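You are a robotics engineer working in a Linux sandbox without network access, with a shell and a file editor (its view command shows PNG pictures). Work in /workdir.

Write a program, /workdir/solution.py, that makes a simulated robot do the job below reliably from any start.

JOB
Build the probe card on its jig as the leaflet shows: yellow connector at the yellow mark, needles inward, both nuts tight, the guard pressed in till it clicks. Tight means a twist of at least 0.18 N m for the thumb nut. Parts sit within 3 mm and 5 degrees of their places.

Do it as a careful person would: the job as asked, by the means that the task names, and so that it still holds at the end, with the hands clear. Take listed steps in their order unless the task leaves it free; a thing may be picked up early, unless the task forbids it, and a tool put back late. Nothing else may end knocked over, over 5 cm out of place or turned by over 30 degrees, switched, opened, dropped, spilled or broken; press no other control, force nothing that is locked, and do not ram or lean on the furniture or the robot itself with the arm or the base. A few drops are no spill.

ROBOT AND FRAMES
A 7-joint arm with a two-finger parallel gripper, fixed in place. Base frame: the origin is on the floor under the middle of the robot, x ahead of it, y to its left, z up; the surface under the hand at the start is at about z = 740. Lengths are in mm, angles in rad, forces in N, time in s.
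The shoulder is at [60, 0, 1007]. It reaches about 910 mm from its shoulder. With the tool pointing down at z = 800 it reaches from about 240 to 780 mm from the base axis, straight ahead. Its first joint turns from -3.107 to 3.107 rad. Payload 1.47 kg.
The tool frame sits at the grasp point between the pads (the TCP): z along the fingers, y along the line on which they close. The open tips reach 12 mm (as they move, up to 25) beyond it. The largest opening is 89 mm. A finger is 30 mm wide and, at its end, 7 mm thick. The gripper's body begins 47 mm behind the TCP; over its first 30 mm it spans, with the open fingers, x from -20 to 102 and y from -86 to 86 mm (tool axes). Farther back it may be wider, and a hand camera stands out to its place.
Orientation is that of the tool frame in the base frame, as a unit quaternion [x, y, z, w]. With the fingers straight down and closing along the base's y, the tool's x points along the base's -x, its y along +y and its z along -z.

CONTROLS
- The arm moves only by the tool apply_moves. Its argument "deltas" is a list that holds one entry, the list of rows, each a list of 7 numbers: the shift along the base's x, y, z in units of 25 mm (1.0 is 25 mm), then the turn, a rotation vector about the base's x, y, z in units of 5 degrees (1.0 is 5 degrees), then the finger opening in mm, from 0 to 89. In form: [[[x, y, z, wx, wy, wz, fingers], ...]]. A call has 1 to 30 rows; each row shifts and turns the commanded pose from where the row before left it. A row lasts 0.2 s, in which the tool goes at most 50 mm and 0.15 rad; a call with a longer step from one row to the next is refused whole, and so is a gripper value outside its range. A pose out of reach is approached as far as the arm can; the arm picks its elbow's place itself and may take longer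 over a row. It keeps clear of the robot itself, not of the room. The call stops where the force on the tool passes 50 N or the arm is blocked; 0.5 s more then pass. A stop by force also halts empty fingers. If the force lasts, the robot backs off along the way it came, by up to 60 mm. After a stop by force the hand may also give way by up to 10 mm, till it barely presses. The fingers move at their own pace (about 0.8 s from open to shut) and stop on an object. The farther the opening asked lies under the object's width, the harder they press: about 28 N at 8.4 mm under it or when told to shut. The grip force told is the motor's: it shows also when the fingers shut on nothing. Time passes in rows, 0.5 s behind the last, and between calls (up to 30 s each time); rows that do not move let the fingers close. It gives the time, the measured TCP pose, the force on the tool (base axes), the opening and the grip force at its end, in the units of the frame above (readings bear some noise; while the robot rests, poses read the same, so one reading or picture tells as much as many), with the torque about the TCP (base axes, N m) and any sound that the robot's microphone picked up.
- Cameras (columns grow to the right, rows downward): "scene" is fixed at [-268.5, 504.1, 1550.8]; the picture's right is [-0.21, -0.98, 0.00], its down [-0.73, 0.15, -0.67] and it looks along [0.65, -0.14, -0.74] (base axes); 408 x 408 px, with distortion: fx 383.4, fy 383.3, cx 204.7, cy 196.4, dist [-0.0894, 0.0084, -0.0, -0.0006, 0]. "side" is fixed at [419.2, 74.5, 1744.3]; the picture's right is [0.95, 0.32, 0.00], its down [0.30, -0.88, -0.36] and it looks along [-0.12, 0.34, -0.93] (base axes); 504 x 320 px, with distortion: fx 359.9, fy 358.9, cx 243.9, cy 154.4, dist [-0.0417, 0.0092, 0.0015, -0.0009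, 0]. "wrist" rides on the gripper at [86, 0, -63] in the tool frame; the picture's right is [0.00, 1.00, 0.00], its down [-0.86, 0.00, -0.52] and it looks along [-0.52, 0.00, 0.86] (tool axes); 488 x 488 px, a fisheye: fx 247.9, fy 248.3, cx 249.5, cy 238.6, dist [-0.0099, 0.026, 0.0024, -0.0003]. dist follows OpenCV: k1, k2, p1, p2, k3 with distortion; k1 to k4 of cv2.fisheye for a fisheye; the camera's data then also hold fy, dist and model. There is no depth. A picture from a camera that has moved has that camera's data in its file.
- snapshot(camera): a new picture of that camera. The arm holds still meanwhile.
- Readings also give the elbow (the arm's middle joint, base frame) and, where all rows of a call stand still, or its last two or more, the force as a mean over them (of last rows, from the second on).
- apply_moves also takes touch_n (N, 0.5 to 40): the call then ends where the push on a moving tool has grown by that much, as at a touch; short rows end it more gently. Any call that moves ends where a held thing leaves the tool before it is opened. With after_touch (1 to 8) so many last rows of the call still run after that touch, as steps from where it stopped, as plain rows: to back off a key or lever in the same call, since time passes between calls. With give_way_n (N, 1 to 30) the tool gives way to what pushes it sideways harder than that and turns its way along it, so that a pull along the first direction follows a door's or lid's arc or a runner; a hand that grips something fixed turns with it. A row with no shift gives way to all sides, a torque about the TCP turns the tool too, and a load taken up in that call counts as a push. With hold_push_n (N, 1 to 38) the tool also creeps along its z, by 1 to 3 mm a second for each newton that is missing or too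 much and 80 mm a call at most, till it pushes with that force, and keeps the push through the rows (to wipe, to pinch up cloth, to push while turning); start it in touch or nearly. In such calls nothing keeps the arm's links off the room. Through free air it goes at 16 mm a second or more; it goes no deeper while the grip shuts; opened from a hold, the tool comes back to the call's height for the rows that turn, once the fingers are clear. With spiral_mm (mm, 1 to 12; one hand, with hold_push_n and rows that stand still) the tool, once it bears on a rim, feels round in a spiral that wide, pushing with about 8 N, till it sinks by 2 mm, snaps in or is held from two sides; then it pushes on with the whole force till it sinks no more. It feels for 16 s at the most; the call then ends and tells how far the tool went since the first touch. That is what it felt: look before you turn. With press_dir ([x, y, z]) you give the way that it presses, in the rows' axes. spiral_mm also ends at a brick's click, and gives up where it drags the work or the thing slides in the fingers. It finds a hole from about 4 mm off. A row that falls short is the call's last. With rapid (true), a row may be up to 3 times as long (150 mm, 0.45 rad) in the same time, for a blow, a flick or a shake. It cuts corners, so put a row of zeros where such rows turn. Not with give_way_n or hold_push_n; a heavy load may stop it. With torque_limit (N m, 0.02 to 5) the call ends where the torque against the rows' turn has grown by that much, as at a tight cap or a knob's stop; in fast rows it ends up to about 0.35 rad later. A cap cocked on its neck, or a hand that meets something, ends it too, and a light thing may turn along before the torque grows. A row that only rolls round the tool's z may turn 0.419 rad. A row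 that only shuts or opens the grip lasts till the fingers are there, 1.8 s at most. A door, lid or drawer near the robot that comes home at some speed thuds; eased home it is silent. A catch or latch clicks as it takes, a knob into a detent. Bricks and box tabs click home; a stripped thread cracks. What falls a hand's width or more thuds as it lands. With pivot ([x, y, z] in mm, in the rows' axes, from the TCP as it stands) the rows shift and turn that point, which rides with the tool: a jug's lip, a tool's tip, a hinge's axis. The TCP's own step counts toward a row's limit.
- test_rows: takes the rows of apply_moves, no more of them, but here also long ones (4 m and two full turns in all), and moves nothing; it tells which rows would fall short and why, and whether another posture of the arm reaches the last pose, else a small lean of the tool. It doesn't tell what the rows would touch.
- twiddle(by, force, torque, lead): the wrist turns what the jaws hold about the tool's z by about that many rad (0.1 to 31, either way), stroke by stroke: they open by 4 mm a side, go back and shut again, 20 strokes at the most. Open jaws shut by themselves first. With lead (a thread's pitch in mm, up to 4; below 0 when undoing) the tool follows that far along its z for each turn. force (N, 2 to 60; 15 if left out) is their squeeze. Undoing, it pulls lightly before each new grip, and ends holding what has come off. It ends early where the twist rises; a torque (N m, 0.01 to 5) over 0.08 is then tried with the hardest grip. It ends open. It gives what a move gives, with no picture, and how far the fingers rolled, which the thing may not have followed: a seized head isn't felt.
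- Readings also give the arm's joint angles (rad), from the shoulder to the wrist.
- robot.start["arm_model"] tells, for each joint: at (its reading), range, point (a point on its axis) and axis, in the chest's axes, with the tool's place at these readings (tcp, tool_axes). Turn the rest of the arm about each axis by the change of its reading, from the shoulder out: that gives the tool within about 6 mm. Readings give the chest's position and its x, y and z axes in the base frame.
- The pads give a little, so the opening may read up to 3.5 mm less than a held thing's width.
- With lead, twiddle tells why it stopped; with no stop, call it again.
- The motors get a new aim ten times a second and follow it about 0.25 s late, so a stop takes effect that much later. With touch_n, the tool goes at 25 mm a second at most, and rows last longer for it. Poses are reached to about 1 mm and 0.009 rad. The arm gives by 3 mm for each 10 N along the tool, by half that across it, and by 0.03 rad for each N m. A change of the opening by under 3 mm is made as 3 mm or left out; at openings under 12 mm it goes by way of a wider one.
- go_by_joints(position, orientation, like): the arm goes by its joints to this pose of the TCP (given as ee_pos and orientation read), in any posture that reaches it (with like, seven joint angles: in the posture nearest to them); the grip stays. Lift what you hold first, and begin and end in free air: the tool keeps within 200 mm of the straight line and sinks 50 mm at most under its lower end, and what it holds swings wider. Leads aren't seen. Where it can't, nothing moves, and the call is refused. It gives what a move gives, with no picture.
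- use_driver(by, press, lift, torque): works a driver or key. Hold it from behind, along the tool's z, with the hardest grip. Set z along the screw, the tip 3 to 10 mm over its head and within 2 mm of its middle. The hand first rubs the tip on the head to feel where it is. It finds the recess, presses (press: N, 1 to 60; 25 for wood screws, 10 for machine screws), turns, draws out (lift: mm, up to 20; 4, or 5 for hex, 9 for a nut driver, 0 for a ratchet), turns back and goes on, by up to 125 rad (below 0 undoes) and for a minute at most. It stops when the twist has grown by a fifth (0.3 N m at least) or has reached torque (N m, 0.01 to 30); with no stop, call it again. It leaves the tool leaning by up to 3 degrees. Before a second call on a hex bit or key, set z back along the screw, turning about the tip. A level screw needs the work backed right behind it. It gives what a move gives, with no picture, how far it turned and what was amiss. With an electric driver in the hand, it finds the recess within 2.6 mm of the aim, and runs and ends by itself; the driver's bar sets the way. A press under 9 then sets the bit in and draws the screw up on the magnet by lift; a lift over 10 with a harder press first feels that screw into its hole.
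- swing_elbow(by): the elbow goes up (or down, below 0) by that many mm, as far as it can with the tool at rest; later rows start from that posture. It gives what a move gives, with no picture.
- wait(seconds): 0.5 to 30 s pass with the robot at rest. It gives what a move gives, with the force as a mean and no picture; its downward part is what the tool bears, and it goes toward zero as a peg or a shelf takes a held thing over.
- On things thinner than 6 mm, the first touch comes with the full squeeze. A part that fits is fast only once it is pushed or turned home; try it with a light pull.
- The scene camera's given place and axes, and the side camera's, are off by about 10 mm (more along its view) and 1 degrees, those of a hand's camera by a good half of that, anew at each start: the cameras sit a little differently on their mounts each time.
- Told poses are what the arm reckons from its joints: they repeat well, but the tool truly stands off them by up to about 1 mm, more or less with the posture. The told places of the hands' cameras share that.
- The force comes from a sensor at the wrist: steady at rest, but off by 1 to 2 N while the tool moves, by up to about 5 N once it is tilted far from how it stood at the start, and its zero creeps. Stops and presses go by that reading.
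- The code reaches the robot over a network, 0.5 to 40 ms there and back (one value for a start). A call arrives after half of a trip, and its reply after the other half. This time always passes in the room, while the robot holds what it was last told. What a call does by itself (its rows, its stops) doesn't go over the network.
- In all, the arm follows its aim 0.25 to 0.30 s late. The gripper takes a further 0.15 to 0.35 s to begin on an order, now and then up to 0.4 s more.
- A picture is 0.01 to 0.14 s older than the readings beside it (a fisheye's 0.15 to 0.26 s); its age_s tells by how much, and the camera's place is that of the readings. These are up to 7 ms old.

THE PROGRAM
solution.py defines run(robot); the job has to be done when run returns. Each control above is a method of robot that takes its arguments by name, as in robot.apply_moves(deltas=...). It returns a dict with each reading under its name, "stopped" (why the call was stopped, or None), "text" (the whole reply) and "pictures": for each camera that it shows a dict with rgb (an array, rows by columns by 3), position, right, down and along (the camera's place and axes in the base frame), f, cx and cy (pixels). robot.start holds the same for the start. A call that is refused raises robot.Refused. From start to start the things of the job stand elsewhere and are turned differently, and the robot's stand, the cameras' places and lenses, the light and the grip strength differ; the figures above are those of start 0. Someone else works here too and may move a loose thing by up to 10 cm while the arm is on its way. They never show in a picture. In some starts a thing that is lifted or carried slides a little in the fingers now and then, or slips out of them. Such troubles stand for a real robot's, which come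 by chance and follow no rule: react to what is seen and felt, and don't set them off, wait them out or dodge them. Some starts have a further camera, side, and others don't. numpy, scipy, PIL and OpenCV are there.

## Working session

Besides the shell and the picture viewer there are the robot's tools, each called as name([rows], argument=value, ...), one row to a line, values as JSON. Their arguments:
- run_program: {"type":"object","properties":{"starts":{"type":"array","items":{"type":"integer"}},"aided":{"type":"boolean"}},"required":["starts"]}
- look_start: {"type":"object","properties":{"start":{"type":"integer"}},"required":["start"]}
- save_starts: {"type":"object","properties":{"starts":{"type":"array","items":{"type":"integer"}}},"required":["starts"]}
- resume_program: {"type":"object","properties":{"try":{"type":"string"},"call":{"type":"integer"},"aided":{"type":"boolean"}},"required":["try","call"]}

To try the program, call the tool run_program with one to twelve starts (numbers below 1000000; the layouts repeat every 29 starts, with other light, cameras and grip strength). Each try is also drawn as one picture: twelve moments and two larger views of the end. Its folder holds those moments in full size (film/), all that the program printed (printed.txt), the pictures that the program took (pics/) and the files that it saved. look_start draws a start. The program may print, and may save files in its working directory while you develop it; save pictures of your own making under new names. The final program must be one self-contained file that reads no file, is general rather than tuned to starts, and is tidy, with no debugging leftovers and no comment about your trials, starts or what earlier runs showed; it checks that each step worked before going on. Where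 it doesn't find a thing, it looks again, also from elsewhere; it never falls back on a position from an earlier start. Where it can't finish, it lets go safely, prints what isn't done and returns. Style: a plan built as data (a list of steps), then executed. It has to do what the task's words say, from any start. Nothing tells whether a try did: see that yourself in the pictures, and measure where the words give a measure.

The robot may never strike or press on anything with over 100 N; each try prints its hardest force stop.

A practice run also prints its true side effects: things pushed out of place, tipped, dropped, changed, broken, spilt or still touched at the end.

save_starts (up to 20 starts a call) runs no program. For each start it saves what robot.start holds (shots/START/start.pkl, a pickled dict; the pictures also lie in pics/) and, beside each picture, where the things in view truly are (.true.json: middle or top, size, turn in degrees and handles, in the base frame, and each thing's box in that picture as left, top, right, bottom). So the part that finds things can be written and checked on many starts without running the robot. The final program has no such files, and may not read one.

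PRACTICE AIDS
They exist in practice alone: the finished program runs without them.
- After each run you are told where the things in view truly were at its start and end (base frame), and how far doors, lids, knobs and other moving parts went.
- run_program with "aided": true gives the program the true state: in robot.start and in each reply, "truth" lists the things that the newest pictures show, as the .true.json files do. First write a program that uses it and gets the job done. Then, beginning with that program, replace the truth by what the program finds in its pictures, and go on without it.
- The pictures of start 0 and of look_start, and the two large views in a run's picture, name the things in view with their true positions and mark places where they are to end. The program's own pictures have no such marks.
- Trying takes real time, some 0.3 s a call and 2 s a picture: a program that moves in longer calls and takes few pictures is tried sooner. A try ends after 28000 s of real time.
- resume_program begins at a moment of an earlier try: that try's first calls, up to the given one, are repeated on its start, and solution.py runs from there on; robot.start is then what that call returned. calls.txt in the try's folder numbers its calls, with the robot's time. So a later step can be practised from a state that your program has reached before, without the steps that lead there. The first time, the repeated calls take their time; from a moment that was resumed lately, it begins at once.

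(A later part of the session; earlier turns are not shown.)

```bash
cd /workdir && ls && wc -l src/* && cat src/a_shapes.py src/b_vision.py
```

```text
ba.py
ba2.py
build.py
ctx.py
dev.py
ed.py
g1.py
g2.py
g3.py
g4.py
geo.py
j1.py
lib.py
mv.py
off.py
ov.py
pics
rec.sh
refit.py
rep.py
runs
seg.py
sheet.py
shots
solution.py
src
start0
t1.py
t2.py
tmp
tries.py
truth.py
v1.py
v2.py
v3.py
  276 src/a_shapes.py
  219 src/b_vision.py
  133 src/c_arm.py
  503 src/d_job.py
  107 src/z_debug.py
 1238 total
"""Builds the probe card on its jig: board, eight probes, clamp ring, two thumb nuts, guard.

Each part is modelled as a few coloured solids and is located by fitting the model's edges to
pictures of the hand camera, which is first calibrated on the jig.
Lengths are in mm, angles in degrees, forces in N; a pose is a 4 x 4 matrix.
"""
from contextlib import suppress
from dataclasses import dataclass
from functools import cached_property

import cv2
import numpy as np
from numpy.linalg import inv, norm
from scipy.ndimage import gaussian_filter, gaussian_filter1d, maximum_filter
from scipy.spatial.transform import Rotation

TABLE = 740.0


class Setback(Exception):
    """An attempt at a step has gone wrong."""


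# ---------------------------------------------------------------- poses

def pose(x=0.0, y=0.0, z=0.0, yaw=0.0, pitch=0.0, roll=0.0):
    frame = np.eye(4)
    frame[:3, :3] = Rotation.from_euler("ZYX", [yaw, pitch, roll], degrees=True).as_matrix()
    frame[:3, 3] = x, y, z
    return frame


def nudge(change):
    """The pose given by a shift and a rotation vector."""
    frame = np.eye(4)
    frame[:3, :3] = cv2.Rodrigues(np.radians(change[3:6]))[0]
    frame[:3, 3] = change[:3]
    return frame


def moved(frame, change):
    """The pose after a shift and a turn about its origin, both given in base axes."""
    return pose(*frame[:3, 3]) @ nudge(change) @ pose(*-frame[:3, 3]) @ frame


def difference(start, end):
    """The shift and the rotation vector, in base axes, that lead from one pose to another."""
    turn = Rotation.from_matrix(end[:3, :3] @ start[:3, :3].T).as_rotvec(degrees=True)
    return np.r_[end[:3, 3] - start[:3, 3], turn]


def apply(frame, points):
    return np.asarray(points, float) @ frame[:3, :3].T + frame[:3, 3]


def raised(frame, height):
    return pose(z=height) @ frame


def bearing(vector):
    return np.degrees(np.arctan2(vector[1], vector[0]))


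def wrap(angle):
    return (angle + 180) % 360 - 180


def tilt(frame):
    return np.degrees(np.arccos(np.clip(frame[2, 2], -1, 1)))


def apart(first, second):
    """The distance of two poses, seen from above."""
    return norm(first[:2, 3] - second[:2, 3])


# ---------------------------------------------------------------- models of the parts

def tone(red, green, blue):
    """A colour as damped brightness, redness and yellowness, so that shading matters little."""
    return np.stack([(red + green + blue) / 6, red - green, (red + green) / 2 - blue], axis=-1)


MAT, GREY, SHADE = tone(58, 58, 64), tone(112, 111, 110), tone(66, 66, 70)
WHITE, BLACK, GREEN = tone(195, 195, 198), tone(25, 27, 28), tone(45, 95, 62)
RED, BLUE, ORANGE = tone(175, 48, 48), tone(35, 70, 160), tone(215, 110, 55)
YELLOW, BRASS, DULL_BRASS = tone(200, 175, 60), tone(170, 140, 60), tone(62, 56, 46)
DULL_BLUE, UNKNOWN = tone(24, 42, 90), np.full(3, np.nan)


@dataclass(eq=False)
class Solid:
    """A box, or a cylinder if it has a radius, with an optional bore along its z axis."""
    colour: np.ndarray
    frame: np.ndarray
    bounds: np.ndarray
    radius: float = 0.0
    bore: float = 0.0

    def depth(self, origin, rays):
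        """How far along each ray, given in the solid's frame, it is met (inf if not at all)."""
        def within(radius):
            square = rays[:, 0] ** 2 + rays[:, 1] ** 2
            middle = -(rays[:, :2] @ origin[:2]) / square
            half = middle ** 2 + (radius ** 2 - origin[:2] @ origin[:2]) / square
            half = np.sign(half) * np.sqrt(np.abs(half))
            return middle - half, middle + half

        rays = rays + 1e-9
        low, high = (self.bounds[:, 0] - origin) / rays, (self.bounds[:, 1] - origin) / rays
        enter, leave = np.minimum(low, high).max(1), np.maximum(low, high).min(1)
        if self.radius:
            near, far = within(self.radius)
            enter, leave = np.maximum(enter, near), np.minimum(leave, far)
        if self.bore:
            near, far = within(self.bore)
            enter = np.where((near < enter) & (enter < far), far, enter)
        return np.where((0 < enter) & (enter < leave), enter, np.inf)

    def distance(self, points):
        """How far the points, given in the solid's frame, lie outside its bounds (below 0 inside)."""
        return np.maximum(self.bounds[:, 0] - points, points - self.bounds[:, 1]).max(axis=1)

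    def edges(self, spacing):
        """Points along the edges, each paired with a point slightly farther along its edge."""
        (x0, x1), (y0, y1), (z0, z1) = self.bounds
        corners = [] if self.radius else [(x0, y0), (x1, y0), (x1, y1), (x0, y1)]
        lines = [((*corner, z0), (*corner, z1)) for corner in corners]
        pairs = []
        for z in (z0, z1) if z1 - z0 > 0.5 else (z1,):
            lines += [((*corners[i - 1], z), (*corners[i], z)) for i in range(len(corners))]
            for radius in filter(None, (self.radius, self.bore)):
                count = max(8, int(2 * np.pi * radius / spacing))
                angle = np.arange(count)[:, None] * 2 * np.pi / count + [0, 0.01]
                pairs.append(np.dstack([radius * np.cos(angle), radius * np.sin(angle), 0 * angle + z]))
        for start, end in np.array(lines):
            count = int(norm(end - start) / spacing)
            share = (np.arange(count)[:, None, None] + [[1.0], [1.01]]) / (count + 1)
            pairs.append(start + share * (end - start))
        return apply(self.frame, np.concatenate(pairs))


def block(colour, x, y, z, at=pose(), bore=0.0):
    return Solid(colour, at, np.array([x, y, z], float), bore=bore)


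def disc(colour, radius, z, at=pose(), bore=0.0):
    return Solid(colour, at, np.array([(-radius, radius), (-radius, radius), z], float), radius, bore)


@dataclass(eq=False)
class Kind:
    """A sort of part. Its origin lies in the middle of its underside."""
    name: str
    solids: list
    colour: np.ndarray = None   # of the patch by which it is first noticed
    patch: float = 0.0          # that patch's radius
    period: int = 360           # the turn after which it looks the same; 0 if it is round
    spacing: float = 2.0        # of the points along its edges

    @cached_property
    def edges(self):
        return np.concatenate([solid.edges(self.spacing) for solid in self.solids])

    @cached_property
    def radius(self):
        return norm(self.edges[:, 0, :2], axis=1).max()

    @cached_property
    def height(self):
        return self.edges[:, 0, 2].max()

    @cached_property
    def middle(self):
        return np.array([0, 0, self.edges[:, 0, 2].mean()])

    def alike(self, frame, step=1):
        """The poses in which it looks as it does in this one."""
        return [frame @ pose(yaw=turn) for turn in range(0, 360, self.period or step)]

    def turned_like(self, frame, other):
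        return max(self.alike(frame), key=lambda turned: turned[:3, 0] @ other[:3, 0])


@dataclass(eq=False)
class Thing:
    kind: Kind
    pose: np.ndarray
    support: float = 0.0        # the share of its visible edges that the last fit confirmed

    @property
    def points(self):
        return apply(self.pose, self.kind.edges[:, 0])

    @property
    def middle(self):
        return apply(self.pose, self.kind.middle)

    @property
    def elevation(self):
        """The height of its lowest point over the table."""
        return self.points[:, 2].min() - TABLE


STUDS = [pose(yaw=yaw) @ pose(x=80) for yaw in (0, 180)]
POCKETS = [pose(yaw=22.5 + 45 * k) @ pose(x=43, z=3) for k in range(8)]
RED_POCKETS, WHITE_POCKETS = POCKETS[0::2], POCKETS[1::2]

JIG = Kind("jig", [
    block(SHADE, (-99.8, 99.8), (-72.9, 86.7), (0, 13.3)),
    block(GREY, (-99.8, 99.8), (-72.9, 86.7), (13.3, 13.7)),
    block(WHITE, (-10, 10), (-10, 10), (13.7, 16)),
    block(YELLOW, (-30.2, 30.2), (82, 86.6), (13.7, 14)),
    *[disc(UNKNOWN, 3.5, (14, 52.3), at) for at in STUDS],
], WHITE, patch=10, spacing=4)

BOARD = Kind("board", [
    block(GREEN, (-92, 92), (-66, 80), (0, 3), bore=17.65),
    block(YELLOW, (-28, 28), (66, 78), (3, 19)),
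    *[disc(DULL_BRASS, 7.25, (3, 20.6), at, bore=3.63) for at in STUDS],
    *[disc(BRASS, 7.25, (20.6, 21), at, bore=3.63) for at in STUDS],
    *[disc(RED, 4.45, (0, 0.1), at @ pose(x=22.7)) for at in RED_POCKETS],
    *[disc(WHITE, 4.45, (0, 0.1), at @ pose(x=22.7)) for at in WHITE_POCKETS],
    *[block(BLACK, x, y, (0, 5), at @ pose(yaw=yaw)) for at in POCKETS for yaw in (0, 180)
      for x, y in (((-17.6, 17.6), (5.6, 7.6)), ((15.6, 17.6), (-7.6, 7.6)))],
], GREEN, patch=70, spacing=5)

RED_PROBE, WHITE_PROBE = (Kind(name, [
    block(colour, (-15, 15), (-5, 5), (0, 18)),
    disc(BRASS, 1.8, (18, 18.1), pose(x=9)),
    block(BRASS, (-21.4, 0), (-0.6, 0.6), (-0.6, 0.6), pose(x=-15, z=12.7, pitch=-20.8)),
], colour, patch=10) for name, colour in (("red probe", RED), ("white probe", WHITE)))

RING = Kind("clamp ring", [
    *[disc(colour, 52, z, bore=32) for colour, z in ((DULL_BLUE, (0, 8.4)), (BLUE, (8.4, 8.8)))],
    *[block(colour, (-30, 11), (-11, 11), z, at, bore=3.6) for at in STUDS
      for colour, z in ((DULL_BLUE, (0, 7.8)), (BLUE, (7.8, 8.2)))],
], BLUE, patch=55, period=180, spacing=3)

NUT = Kind("thumb nut", [
    disc(DULL_BRASS, 6.5, (0, 6), bore=3.1),
    disc(DULL_BRASS, 12.8, (6, 14.4), bore=3.1),
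    disc(BRASS, 12.8, (14.4, 14.8), bore=3.1),
], BRASS, patch=13, period=0)

GUARD = Kind("guard", [
    disc(ORANGE, 31.5, (0, 8)),
    disc(ORANGE, 37, (8.5, 11.5)),
    disc(ORANGE, 8.2, (11.5, 26)),
], ORANGE, patch=37, period=0, spacing=3)

LEAFLET = Kind("leaflet", [
    block(tone(150, 150, 150), (-215, 215), (low, low + 65), (-0.4, 0), pose(roll=55)) for low in range(0, 325, 65)
], patch=150, spacing=6)


def finger_length(opening):
    """How far the finger tips reach beyond the TCP."""
    return np.interp(opening, (35, 70, 89), (25, 21, 14))


def hand(opening):
    """The gripper in the tool frame: finger tips, fingers, finger links and body."""
    gap, tip = opening / 2, finger_length(opening)
    finger = (((-15.5, 15.5), (gap, gap + 7.5), (tip - 12, tip)),
              ((-15.5, 15.5), (gap, gap + 16), (tip - 32, tip - 12)),
              ((-19, 19), (gap, gap + 30), (-47, tip - 32)))
    return Kind("hand", [
        *[block(UNKNOWN, *bounds, pose(yaw=yaw)) for bounds in finger for yaw in (0, 180)],
        block(UNKNOWN, (-20, 54), (-86, 86), (-77, -47)),
    ])


CAMERA_HOUSING = block(UNKNOWN, (-45, 110), (-86, 86), (-130, -47))


# ---------------------------------------------------------------- seeing

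# How far a fit may be expected to shift, raise, tilt and turn a thing.
IN_PLACE = (0.7, 0.3, 0.15, 0.3)
ROUGHLY = (1.5, 0.2, 0.1, 1)
ON_TABLE = (20, 0.2, 0.1, 10)
NEAR_TABLE = (20, 10, 2, 10)
ANY_WAY = (20, 10, 15, 15)
CONFIRMED = 0.6     # the support from which a thing counts as seen


def colours_along(origin, rays, things):
    """The colour that the models show along each ray."""
    nearest, colours = np.full(len(rays), np.inf), np.tile(MAT, (len(rays), 1))
    for thing in things:
        off_line = norm(np.cross(rays, thing.pose[:3, 3] - origin), axis=1) / norm(rays, axis=1)
        close = np.flatnonzero(off_line < thing.kind.radius + abs(thing.kind.height))
        for solid in thing.kind.solids if close.size else ():
            to_solid = inv(thing.pose @ solid.frame)
            depth = solid.depth(apply(to_solid, origin), rays[close] @ to_solid[:3, :3].T)
            nearer = depth < nearest[close]
            nearest[close[nearer]], colours[close[nearer]] = depth[nearer], solid.colour
    return colours


def hidden(place, origin, things):
    """Whether the line of sight from `origin` through `place` meets one of the things."""
    return np.any(colours_along(origin, (place - origin)[None], things) != MAT)


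def likeness(colours, kind):
    """How much each colour is like the kind's, from 0 to 1."""
    weights = (1, 1, 1) if kind.colour is WHITE else (0, 1, 1)
    wanted, seen = (kind.colour - MAT) * weights, (colours - MAT) * weights
    share = seen @ wanted / (wanted @ wanted)
    return np.clip(share - 1.5 * norm(seen - share[..., None] * wanted, axis=-1) / norm(wanted), 0, 1)


def sample(image, pixels):
    """The image's colours at an array (rows, columns, 2) of pixel positions."""
    return cv2.remap(image, pixels.astype(np.float32), None, cv2.INTER_CUBIC)


class View:
    """One picture of the hand camera."""

    def __init__(self, picture, mount, cover=()):
        self.picture, self.cover = picture, list(cover)
        self.told = np.eye(4)
        self.told[:3] = np.column_stack([picture[key] for key in ("right", "down", "along", "position")])
        self.pose = self.told @ mount
        self.image = tone(*np.moveaxis(picture["rgb"].astype(np.float32), 2, 0))
        self.centre = np.array([picture["cx"], picture["cy"]])

    def project(self, points, camera=None):
        local = apply(inv(self.pose if camera is None else camera), points)
        off_axis = np.hypot(local[..., 0], local[..., 1]) + 1e-9
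        angle = np.arctan2(off_axis, local[..., 2])
        bent = angle * np.polyval([*self.picture["dist"][::-1], 1], angle ** 2)
        focal = self.picture["f"], self.picture["fy"]
        return local[..., :2] * (bent / off_axis)[..., None] * focal + self.centre

    def shows(self, pixels):
        inside = np.all((pixels > 3) & (pixels < np.array(self.image.shape[1::-1]) - 4), axis=-1)
        return inside & (norm(pixels - self.centre, axis=-1) < 1.05 * self.picture["f"])

    def outline(self, thing, others, every=1):
        """The thing's visible colour edges: model points, pixels, normals and steps of colour."""
        edges = thing.kind.edges[::every]
        origin = self.pose[:3, 3]
        here, onward = np.moveaxis(apply(thing.pose, edges), 1, 0)
        rays = here - origin
        across = np.cross(rays, onward - here)
        across *= 0.1 / (norm(across, axis=1, keepdims=True) + 1e-9)
        sides = colours_along(origin, np.r_[rays + across, rays - across], [thing, *others, *self.cover])
        steps = sides[:len(rays)] - sides[len(rays):]
        pixels = self.project(here)
        normals = (self.project(onward) - pixels) @ [[0, 1], [-1, 0]]
        normals *= np.sign(np.sum(normals * (self.project(here + across) - pixels), axis=1))[:, None]
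        normals /= norm(normals, axis=1, keepdims=True) + 1e-12
        keep = (norm(steps, axis=1) > 18) & self.shows(pixels)
        return edges[keep, 0], pixels[keep], normals[keep], steps[keep]

    def measure(self, thing, others, reach):
        """Looks for each edge within `reach` pixels of where the model puts it."""
        points, pixels, normals, steps = self.outline(thing, others)
        if not len(points):
            return points, pixels, normals, steps, np.zeros(0, bool)
        offsets = np.arange(-reach - 2, reach + 2.1, 0.25)
        lines = pixels[:, None] + normals[:, None] * offsets[:, None]
        along = (normals @ [[0, 1], [-1, 0]])[:, None]
        colours = np.mean([sample(self.image, lines + k * along) for k in (-1, 0, 1)], axis=0)
        profile = np.einsum("nsc,nc->ns", colours, steps / np.sum(steps ** 2, axis=1, keepdims=True))
        slope = 4 * gaussian_filter1d(profile, 2.5, axis=1, order=1)[:, 7:-7]
        best = 1 + (slope * (1 - 0.5 * (offsets[7:-7] / reach) ** 2))[:, 1:-1].argmax(axis=1)
        for _ in range(3):
            around = np.take_along_axis(slope, best[:, None] + [-1, 0, 1], axis=1)
            best = np.clip(best + around.argmax(axis=1) - 1, 1, slope.shape[1] - 2)
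        before, peak, after = np.take_along_axis(slope, best[:, None] + [-1, 0, 1], axis=1).T
        found = (peak > 0.06) & (peak >= before) & (peak >= after)
        offset = offsets[best + 7] + (before - after) / np.minimum(before - 2 * peak + after, -1e-6) / 8
        return points, pixels + normals * offset[:, None], normals, steps, found

    @cached_property
    def from_above(self):
        """The picture laid onto the table in 2.5 mm cells: the cells' places and colours."""
        x, y = np.meshgrid(*(self.pose[axis, 3] + np.arange(-500, 500, 2.5) for axis in (0, 1)))
        places = np.dstack([x, y, np.full_like(x, TABLE)])
        pixels = self.project(places)
        return places, np.where(self.shows(pixels)[..., None], sample(self.image, pixels), MAT)

    def patches(self, kind, count):
        """The likeliest places of the kind's patch of colour."""
        places, colours = self.from_above
        size = kind.patch / 2.5
        alike = cv2.GaussianBlur(likeness(colours, kind), (0, 0), 0.6 * size)
        around = [np.roll(alike, np.round(2.5 * size * np.array([np.cos(a), np.sin(a)])).astype(int), (0, 1))
                  for a in np.arange(12) * np.pi / 6]
        heat = alike - np.sort(around, axis=0)[-3]
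        peaks = (heat == maximum_filter(heat, int(2 * size))) & (heat > 0.02)
        places = places[peaks][np.argsort(-heat[peaks])[:count]]
        height = min(0.7 * kind.height, 15)
        return places + (self.pose[:3, 3] - places) * height / (self.pose[2, 3] - TABLE)


def solve(misfit, change, slack, tolerance):
    """Robust least squares over `change`, each entry of which is held near 0 by its slack."""
    stiffness = np.asarray(slack, float) ** -2
    for _ in range(5):
        error = misfit(change)
        slopes = np.array([misfit(change + step) - error for step in np.eye(len(change)) * 1e-3]) * 1e3
        weighted = slopes / (1 + (error / tolerance) ** 2)
        change = change - np.linalg.solve(weighted @ slopes.T + np.diag(stiffness),
                                          weighted @ error + stiffness * change)
    return change


def fit(views, thing, others, slack, reaches=(4, 2.5, 1.5)):
    """The thing, moved to where its edges match those in the pictures."""
    fitted = Thing(thing.kind, thing.pose)
    change = np.zeros(7)    # the last entry is how far bright areas bleed over their edges
    for reach in reaches:
        measured = [view.measure(fitted, others, reach) for view in views]
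        _, pixels, normals, steps, found = map(np.concatenate, zip(*measured))
        if found.sum() < 8:
            return Thing(thing.kind, thing.pose)

        def misfit(trial):
            frame = moved(thing.pose, trial)
            gaps = np.concatenate([view.project(apply(frame, edges[0])) for view, edges in zip(views, measured)])
            return (np.sum((gaps - pixels) * normals, axis=1) - trial[6] * np.sign(steps[:, 0]))[found]

        change = solve(misfit, change, (*np.repeat(slack, (2, 1, 2, 1)), 0.3), reach / 3)
        fitted.pose = moved(thing.pose, change)
    weights = np.minimum(1, norm(steps, axis=1) / 60)
    fitted.support = weights[found] @ (np.abs(misfit(change)) < 0.9) / (weights.sum() + 3)
    return fitted


def backed(views, thing, others, count):
    """The thing with the mean support that it has in the best `count` of the views."""
    supports = sorted(fit([view], thing, others, ROUGHLY, (2.5, 1.5)).support for view in views)
    return Thing(thing.kind, thing.pose, np.mean(supports[-count:]))


def search(view, kind, base, others, slack=ON_TABLE, turns=None):
    """The best match of the kind near the pose `base`, turned about the vertical in any way."""
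    step = max(kind.patch / 12, kind.radius / 30, 2.0)
    shifts = np.array([(x, y, 0) for x in range(-5, 6) for y in range(-5, 6)]) * step
    blur = max(1.0, 0.7 * step * view.picture["f"] / norm(base[:3, 3] - view.pose[:3, 3]))
    image = cv2.GaussianBlur(view.image, (0, 0), blur)
    if turns is None:
        period = kind.period if abs(base[2, 2]) > 0.995 else 360
        turns = np.arange(0, period or 1, np.clip(np.degrees(2.5 * step / kind.radius), 4, 12))
    axis = apply(base, kind.middle)
    scores, trials = [], []
    for turn in turns:
        thing = Thing(kind, pose(*axis, turn) @ pose(*-axis) @ base)
        points, _, normals, steps = view.outline(thing, (), 1 + len(kind.edges) // 500)
        if len(points) < 8:
            continue
        pixels = view.project(apply(thing.pose, points) + shifts[:, None])
        rise = sample(image, pixels + 1.5 * blur * normals) - sample(image, pixels - 1.5 * blur * normals)
        match = np.tanh(3 * np.sum(rise * steps, axis=2) / np.sum(steps ** 2, axis=1)).mean(axis=1)
        scores.append(match.max())
        trials.append(Thing(kind, pose(*shifts[match.argmax()]) @ thing.pose))
    scores = np.array(scores)
    peaks = np.flatnonzero((scores >= np.roll(scores, 1)) & (scores >= np.roll(scores, -1)) & (scores > 0.15))
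    fits = [fit([view], trials[i], others, slack, (2 + 2 * blur, 2 + blur, 2.5, 1.5))
            for i in peaks[np.argsort(-scores[peaks])[:3]]]
    return max(fits, key=lambda thing: thing.support, default=Thing(kind, base))


def strays(views, kind, others, near, extent):
    """The places round `near`, likeliest first, where the views show more of the kind's colour than the models."""
    cell = max(extent / 100, kind.patch / 12, 2.0)
    across = np.arange(-extent, extent, cell)
    places = np.stack(np.meshgrid(near[0] + across, near[1] + across, TABLE + np.arange(2, 60, 4)), axis=-1)
    rows, votes = places.reshape(len(across), -1, 3), []
    for view in views:
        origin, pixels = view.pose[:3, 3], view.project(rows)
        alike = likeness(sample(view.image, pixels), kind) * view.shows(pixels)
        lit = alike > 0.1
        alike[lit] -= 2 * np.nan_to_num(likeness(colours_along(origin, rows[lit] - origin, others), kind), nan=1)
        votes.append(np.clip(alike * lit, 0, 0.7).reshape(places.shape[:-1]))
    votes = np.sum(votes, axis=0) - np.max(votes, axis=0)
    size = np.array([kind.patch / cell, kind.patch / cell, 1])
    heat = gaussian_filter(votes, 0.6 * size) - 2 * gaussian_filter(votes, 2.5 * size)
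    heat /= 1 + (norm(places[..., :2] - near[:2], axis=-1) / 150) ** 2
    peaks = (heat == maximum_filter(heat, (*2 * size[:2].astype(int), 30))) & (heat > 0.02)
    found = []
    for place in places[peaks][np.argsort(-heat[peaks])[:3]]:
        for _ in range(3):
            close = votes * (norm(places - place, axis=-1) < 1.8 * kind.patch)
            place = places[close >= 0.6 * close.max()].mean(axis=0)
        found.append(place)
    return found
```

```bash
cd /workdir && cat src/c_arm.py src/z_debug.py build.py
```

```text
# ---------------------------------------------------------------- the arm

SHOULDER = np.array([60.0, 0.0, 1007.0])
FULL_STRETCH = 646.0        # of the arm, from the shoulder to the wrist
TRAVEL = TABLE + 95         # the TCP's height on the way
FELL_SHORT = "it fell short"


def tool(x, y, z, heading, pitch=0.0):
    """A pose with the fingers down and the camera looking along `heading`."""
    return pose(x, y, z, heading, 180 - pitch)


def azimuth(frame):
    return bearing(frame[:3, 3] - SHOULDER)


def lean(frame):
    """The change that tilts an upright tool to the direction of this one."""
    axis = np.cross((0, 0, -1), frame[:3, 2])
    return np.r_[0, 0, 0, np.degrees(axis) / np.sinc(np.arcsin(norm(axis)) / np.pi)]


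def twist(frame):
    """About the angle of the last joint that a tool pose needs."""
    return wrap(azimuth(frame) - bearing((nudge(-lean(frame)) @ frame)[:, 0]))


def twisted(place, angle, leaning=np.zeros(6)):
    """The tool pose at `place` with this twist and lean."""
    return pose(*place) @ nudge(leaning) @ tool(0, 0, 0, bearing(place - SHOULDER) - angle - 180)


def stretch(frame):
    """How far the arm has to reach for a tool pose."""
    wrist = apply(inv(frame), SHOULDER) + (0, 0, 247)
    return np.hypot(wrist[2], norm(wrist[:2]) - 76)


def at_least(frame, height):
    return raised(frame, max(0.0, height - frame[2, 3]))


def route(start, goal, step):
    """Tool poses a row apart from start to goal, turning the way that keeps the last joint within its range."""
    ends = [np.r_[frame[:3, 3], twist(frame), lean(frame)] for frame in (start, goal)]
    count = 1
    while True:
        frames = [twisted(way[:3], way[3], way[4:]) for way in np.linspace(*ends, count + 1)]
        steps = np.array([difference(*pair) for pair in zip(frames, frames[1:])])
        excess = max(norm(steps[:, :3], axis=1).max() / step, norm(steps[:, 3:], axis=1).max() / min(8, step / 3))
        if excess <= 1:
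            return frames
        count = int(np.ceil(count * excess))


class Arm:
    """Turns goals for the tool into rows, and keeps the latest readings."""

    def __init__(self, robot):
        self.robot = robot
        self.mount = np.eye(4)      # where the hand camera truly sits, relative to its told place
        self.opening = robot.start["width"]
        self.heard = ""
        self.note(robot.start)

    def note(self, reply, aim=None):
        """Takes in a reply; `aim` is the commanded pose if that is known."""
        self.reply = reply
        self.heard += str(reply.get("heard") or "")
        self.pose = pose(*reply["ee_pos"])
        self.pose[:3, :3] = Rotation.from_quat(reply["orientation"]).as_matrix()
        self.aim = self.pose if aim is None else aim
        return reply

    def move(self, *goals, step=30.0, opening=None, rest=0, **options):
        """Goes through the goals. Returns why the move stopped early, or None."""
        self.opening = self.opening if opening is None else opening
        steps = []
        for goal in goals:
            frames = route(self.aim, goal, step)
            steps += [difference(*pair) for pair in zip(frames, frames[1:])]
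            self.aim = goal
        rows = [[*change[:3] / 25, *change[3:] / 5, self.opening] for change in steps + [np.zeros(6)] * rest]
        for first in range(0, len(rows), 30):
            deltas = [np.array(rows[first:first + 30], float).tolist()]
            self.note(self.robot.apply_moves(deltas=deltas, **options), self.aim)
            if self.reply["stopped"]:
                self.aim = self.pose
                if "left the tool" in self.reply["stopped"]:
                    raise Setback("the part has slipped out of the fingers")
                return self.reply["stopped"]
        gap = difference(self.aim, self.pose)
        if options or norm(gap[:3]) > 3:
            self.aim = self.pose
        else:
            self.aim = pose(*0.4 * gap[:3]) @ self.aim @ nudge(np.r_[0, 0, 0, 0.3 * gap[3:] @ self.aim[:3, :3]])
        return FELL_SHORT if norm(gap[:3]) > 6 and not options else None

    def follow(self, *goals, **options):
        """Goes through the goals and comes to rest at the last."""
        stopped = self.move(*goals, rest=3, **options)
        if stopped == FELL_SHORT:
            stopped = self.move(goals[-1], rest=3, **options)
        if stopped:
            raise Setback(f"the arm was stopped on its way ({stopped})")

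    def travel(self, goal, **options):
        """Rises, crosses over and comes down to the goal."""
        corners = [at_least(frame, TRAVEL) for frame in (self.aim, goal) if frame[2, 3] < TRAVEL - 2]
        self.follow(*corners, goal, **options)

    def unfold(self, goal):
        """Goes by the joints to a goal in free air, with the elbow on top."""
        joints = np.radians([azimuth(goal), 0, 0, 105, 0, 70, twist(goal)])
        orientation = Rotation.from_matrix(goal[:3, :3]).as_quat()
        self.note(self.robot.go_by_joints(position=goal[:3, 3].tolist(), orientation=orientation.tolist(),
                                          like=joints.tolist()))

    def grip(self, opening):
        """Moves the fingers and returns the width at which they stop."""
        self.move(opening=opening, rest=2)
        return self.reply["width"]

    @property
    def holding(self):
        return self.reply["width"] > 3 and self.reply["finger_force"] > 5

    def look(self):
        picture = self.robot.snapshot(camera="wrist")["pictures"]["wrist"]
        return View(picture, self.mount, [Thing(hand(self.reply["width"]), self.pose)])




# ======== development hooks
import pickle, time, functools
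np.set_printoptions(precision=2, suppress=True, linewidth=200)
import builtins
_LOGF=open('log.txt','w',buffering=1)
def print(*a):
    builtins.print(*a,file=_LOGF)
    if str(a[0])[:1].isalpha(): builtins.print(NCALL[0],str(a[0])[:90])
def show(T): return np.r_[T[:3,3],Rotation.from_matrix(T[:3,:3]).as_euler('ZYX',degrees=True)]
KINDS={k.name:k for k in (JIG,LEAFLET,*HOLDS)}
LOG=[]; QUIET=[0]; NPIC=[0]; NCALL=[0]
class Spy:
    def __init__(s,r): s.r=r; s.start=r.start; s.Refused=getattr(r,'Refused',Exception); s.truth=r.start.get('truth')
    def __getattr__(s,n):
        def call(**kw):
            out=getattr(s.r,n)(**kw); NCALL[0]+=1
            if n=='snapshot': s.truth=TRUTH[NCALL[0]]=out.get('truth'); NPIC[0]+=1; return out
            o={k:v for k,v in kw.items() if k not in('deltas','position','orientation','like')}
            extra={k:v for k,v in out.items() if k not in('stopped','text','time','ee_pos','orientation','force','ft_torque','width','finger_force','joint angles','elbow','chest position','chest axes','truth','pictures','mean force',"joints allow a turn about the tool's z of") and not k.startswith('stopped in')}
            print(f"  #{NCALL[0]} {n[:5]}{len(kw['deltas'][0]) if 'deltas' in kw else ''} {o or ''} p{out['ee_pos']} w{out['width']} F{out['force']} q3,7 {out['joint angles'][2]},{out['joint angles'][6]},e{out['elbow'][2]:.0f}",(out['stopped'] or '')[:90],extra or '')
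            return out
        return call
TRUTH={}
def versus(t):
    T=TRUTH.get(NCALL[0])
    if not T: return ''
    T=T['things'] if isinstance(T,dict) else T
    key={'board':'board','jig':'jig','clamp ring':'ring','thumb nut':'nut','guard':'guard'}.get(t.kind.name,'probe')
    mid=apply(t.pose,{'board':(0,7,10.5),'clamp ring':(0,0,4.4),'thumb nut':(0,0,7.5),'guard':(0,0,13),'jig':(0,7,26)}.get(t.kind.name,(-11.5,0,9)))
    c=[x for x in T if key in x['name']]
    if not c: return 'no truth'
    x=min(c,key=lambda x:norm(np.array(x['centre'])-mid))
    return f"TRUE {(np.array(x['centre'])-mid)@t.pose[:3,:3]} "+str({k:v for k,v in x.items() if k not in('centre','box','name','size')})[:100]
def _wrap(name):
    f=globals()[name]
    def g(view,a,*r,**k):
        QUIET[0]+=1
        try: out=f(view,a,*r,**k)
        finally: QUIET[0]-=1
        if not QUIET[0]:
            if name=='fit': view=view[0]
            before=a.pose if name=='fit' else r[0]
            print(f'    {name} pic{view.n} {out.kind.name} sup {out.support:.2f} at {show(out.pose)} d {show(inv(before)@out.pose)}',versus(out))
            others=r[0] if name=='fit' else r[1]
            LOG.append(dict(n=view.n,how=name,kind=out.kind.name,before=before,after=out.pose,support=out.support,cam=view.pose,tool=view.cover[0].pose,width=view.width,others=[(o.kind.name,o.pose) for o in others]))
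        return out
    globals()[name]=g
_wrap('fit'); _wrap('search')
_backed=backed
def backed(*a):
    QUIET[0]+=1
    try: return _backed(*a)
    finally: QUIET[0]-=1
_strays=strays
def strays(views,kind,others,near,extent):
    t=time.time(); o=_strays(views,kind,others,near,extent); print(f'  strays {kind.name} near {near} {time.time()-t:.1f}s',*o)
    LOG.append(dict(n=-1,how='strays',views=[(v.n,v.pose,v.cover[0].pose,v.width) for v in views],kind=kind.name,near=near,extent=extent,others=[(o.kind.name,o.pose) for o in others])); return o
_init=View.__init__
PICS={}
def _vinit(s,picture,mount,cover=()):
    _init(s,picture,mount,cover); s.n=NCALL[0]; s.width=2*cover[0].kind.solids[0].bounds[1,0] if cover else 0; PICS[s.n]={k:v for k,v in picture.items() if k!='rgb'}; PICS[s.n]['jpg']=cv2.imencode('.png',picture['rgb'])[1]
View.__init__=_vinit
def _quiet(name,after):
    f=getattr(Job,name)
    def g(s,*a,**k):
        QUIET[0]+=1; t=time.time()
        try: out=f(s,*a,**k)
        finally: QUIET[0]-=1
        print(f'  {name} {time.time()-t:.1f}s',after(s,out)); return out
    setattr(Job,name,g)
_quiet('examine',lambda s,o:(o.kind.name,round(o.support,2),show(o.pose),'tilt',round(tilt(o.pose)),'elev',round(o.elevation,1),versus(o)))
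_quiet('find_jig',lambda s,o:show(s.fixed[0].pose))
_quiet('find_leaflet',lambda s,o:(s.fixed[-1].kind.name,round(s.fixed[-1].support,2),show(inv(s.fixed[0].pose)@s.fixed[-1].pose)))
_quiet('take_stock',lambda s,o:''.join(f'\n      {t.kind.name} {t.support:.2f} {show(t.pose)[:4]}' for t in s.loose))
_quiet('choose_grip',lambda s,o:(round(o[0],2),o[1] is not None and show(o[1])))
_cal=Job.calibrate
def _c(s):
    print('  rough jig',show(s.fixed[0].pose)); QUIET[0]-=1
    try: o=_cal(s)
    finally: QUIET[0]+=1
    print('  mount',show(s.arm.mount),'jig',show(s.fixed[0].pose)); return o
Job.calibrate=_c
STATES={}
_do=Job.do
def _d(s,step):
    print(f'== {step.title} after call {NCALL[0]} t={s.arm.reply["time"]}')
    STATES[NCALL[0]]=dict(step=PLAN.index(step),mount=s.arm.mount,aim=s.arm.aim,opening=s.arm.opening,fixed=[(t.kind.name,t.pose,t.support) for t in s.fixed],loose=[(t.kind.name,t.pose,t.support) for t in s.loose],unseen=[(t.kind.name,t.pose,t.support) for t in s.unseen],spots=s.spots)
    return _do(s,step)
Job.do=_d
_run=run
RESUME=None
def run(robot):
    t=time.time()
    if RESUME:
        st=pickle.loads(RESUME); NCALL[0]=st['call']
        def prep(s):
            s.arm.mount=st['mount']; s.arm.aim=st['aim'] if apart(st['aim'],s.arm.pose)<3 else s.arm.pose; s.arm.opening=st['opening']; s.spots=st['spots']; s.unseen=[Thing(KINDS[n],p,u) for n,p,u in st.get('unseen',[])]
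            s.fixed=[Thing(KINDS[n],p,u) for n,p,u in st['fixed']]; s.loose=[Thing(KINDS[n],p,u) for n,p,u in st['loose']]
        Job.prepare=prep; Job.first=st['step']
        _dd=Job.do
        Job.do=lambda s,step: None if PLAN.index(step)<st['step'] else _dd(s,step)
    try: _run(Spy(robot))
    except SystemExit: print('exit')
    finally:
        pickle.dump(dict(log=LOG,pics=PICS,states=STATES,truth=TRUTH),open('dbg.pkl','wb')); print(f'END calls {NCALL[0]} pics {NPIC[0]} real {time.time()-t:.0f}s')
# build.py [clean | RUN CALL] [extra.py]   (state of the last step begun at or before CALL)
import glob,sys,pickle
a=sys.argv[1:]; extra=[x for x in a if x.endswith('.py')]; a=[x for x in a if x not in extra]
s=''.join(open(f).read() for f in sorted(glob.glob('/workdir/src/[a-y]_*.py')))
if a!=['clean']:
    s+=''.join('\n'+open(x).read() for x in extra)+open('/workdir/src/z_debug.py').read()
    if a:
        d=pickle.load(open((glob.glob(f'/workdir/runs/{a[0]}/dbg.pkl')+glob.glob(f'/workdir/runs/{a[0]}*/dbg.pkl'))[0],'rb'))['states']; st=dict(d[max(k for k in d if k<=int(a[1]))],call=int(a[1]))
        if 'spots' not in st:
            L=[p[:3,3] for _,p,_ in d[min(d)]['loose']]; st['spots']=[(p+q)/2 for i,p in enumerate(L) for q in L[i:]]
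        s=s.replace('RESUME=None','RESUME='+repr(pickle.dumps(st)))
open('/workdir/solution.py','w').write(s)
```

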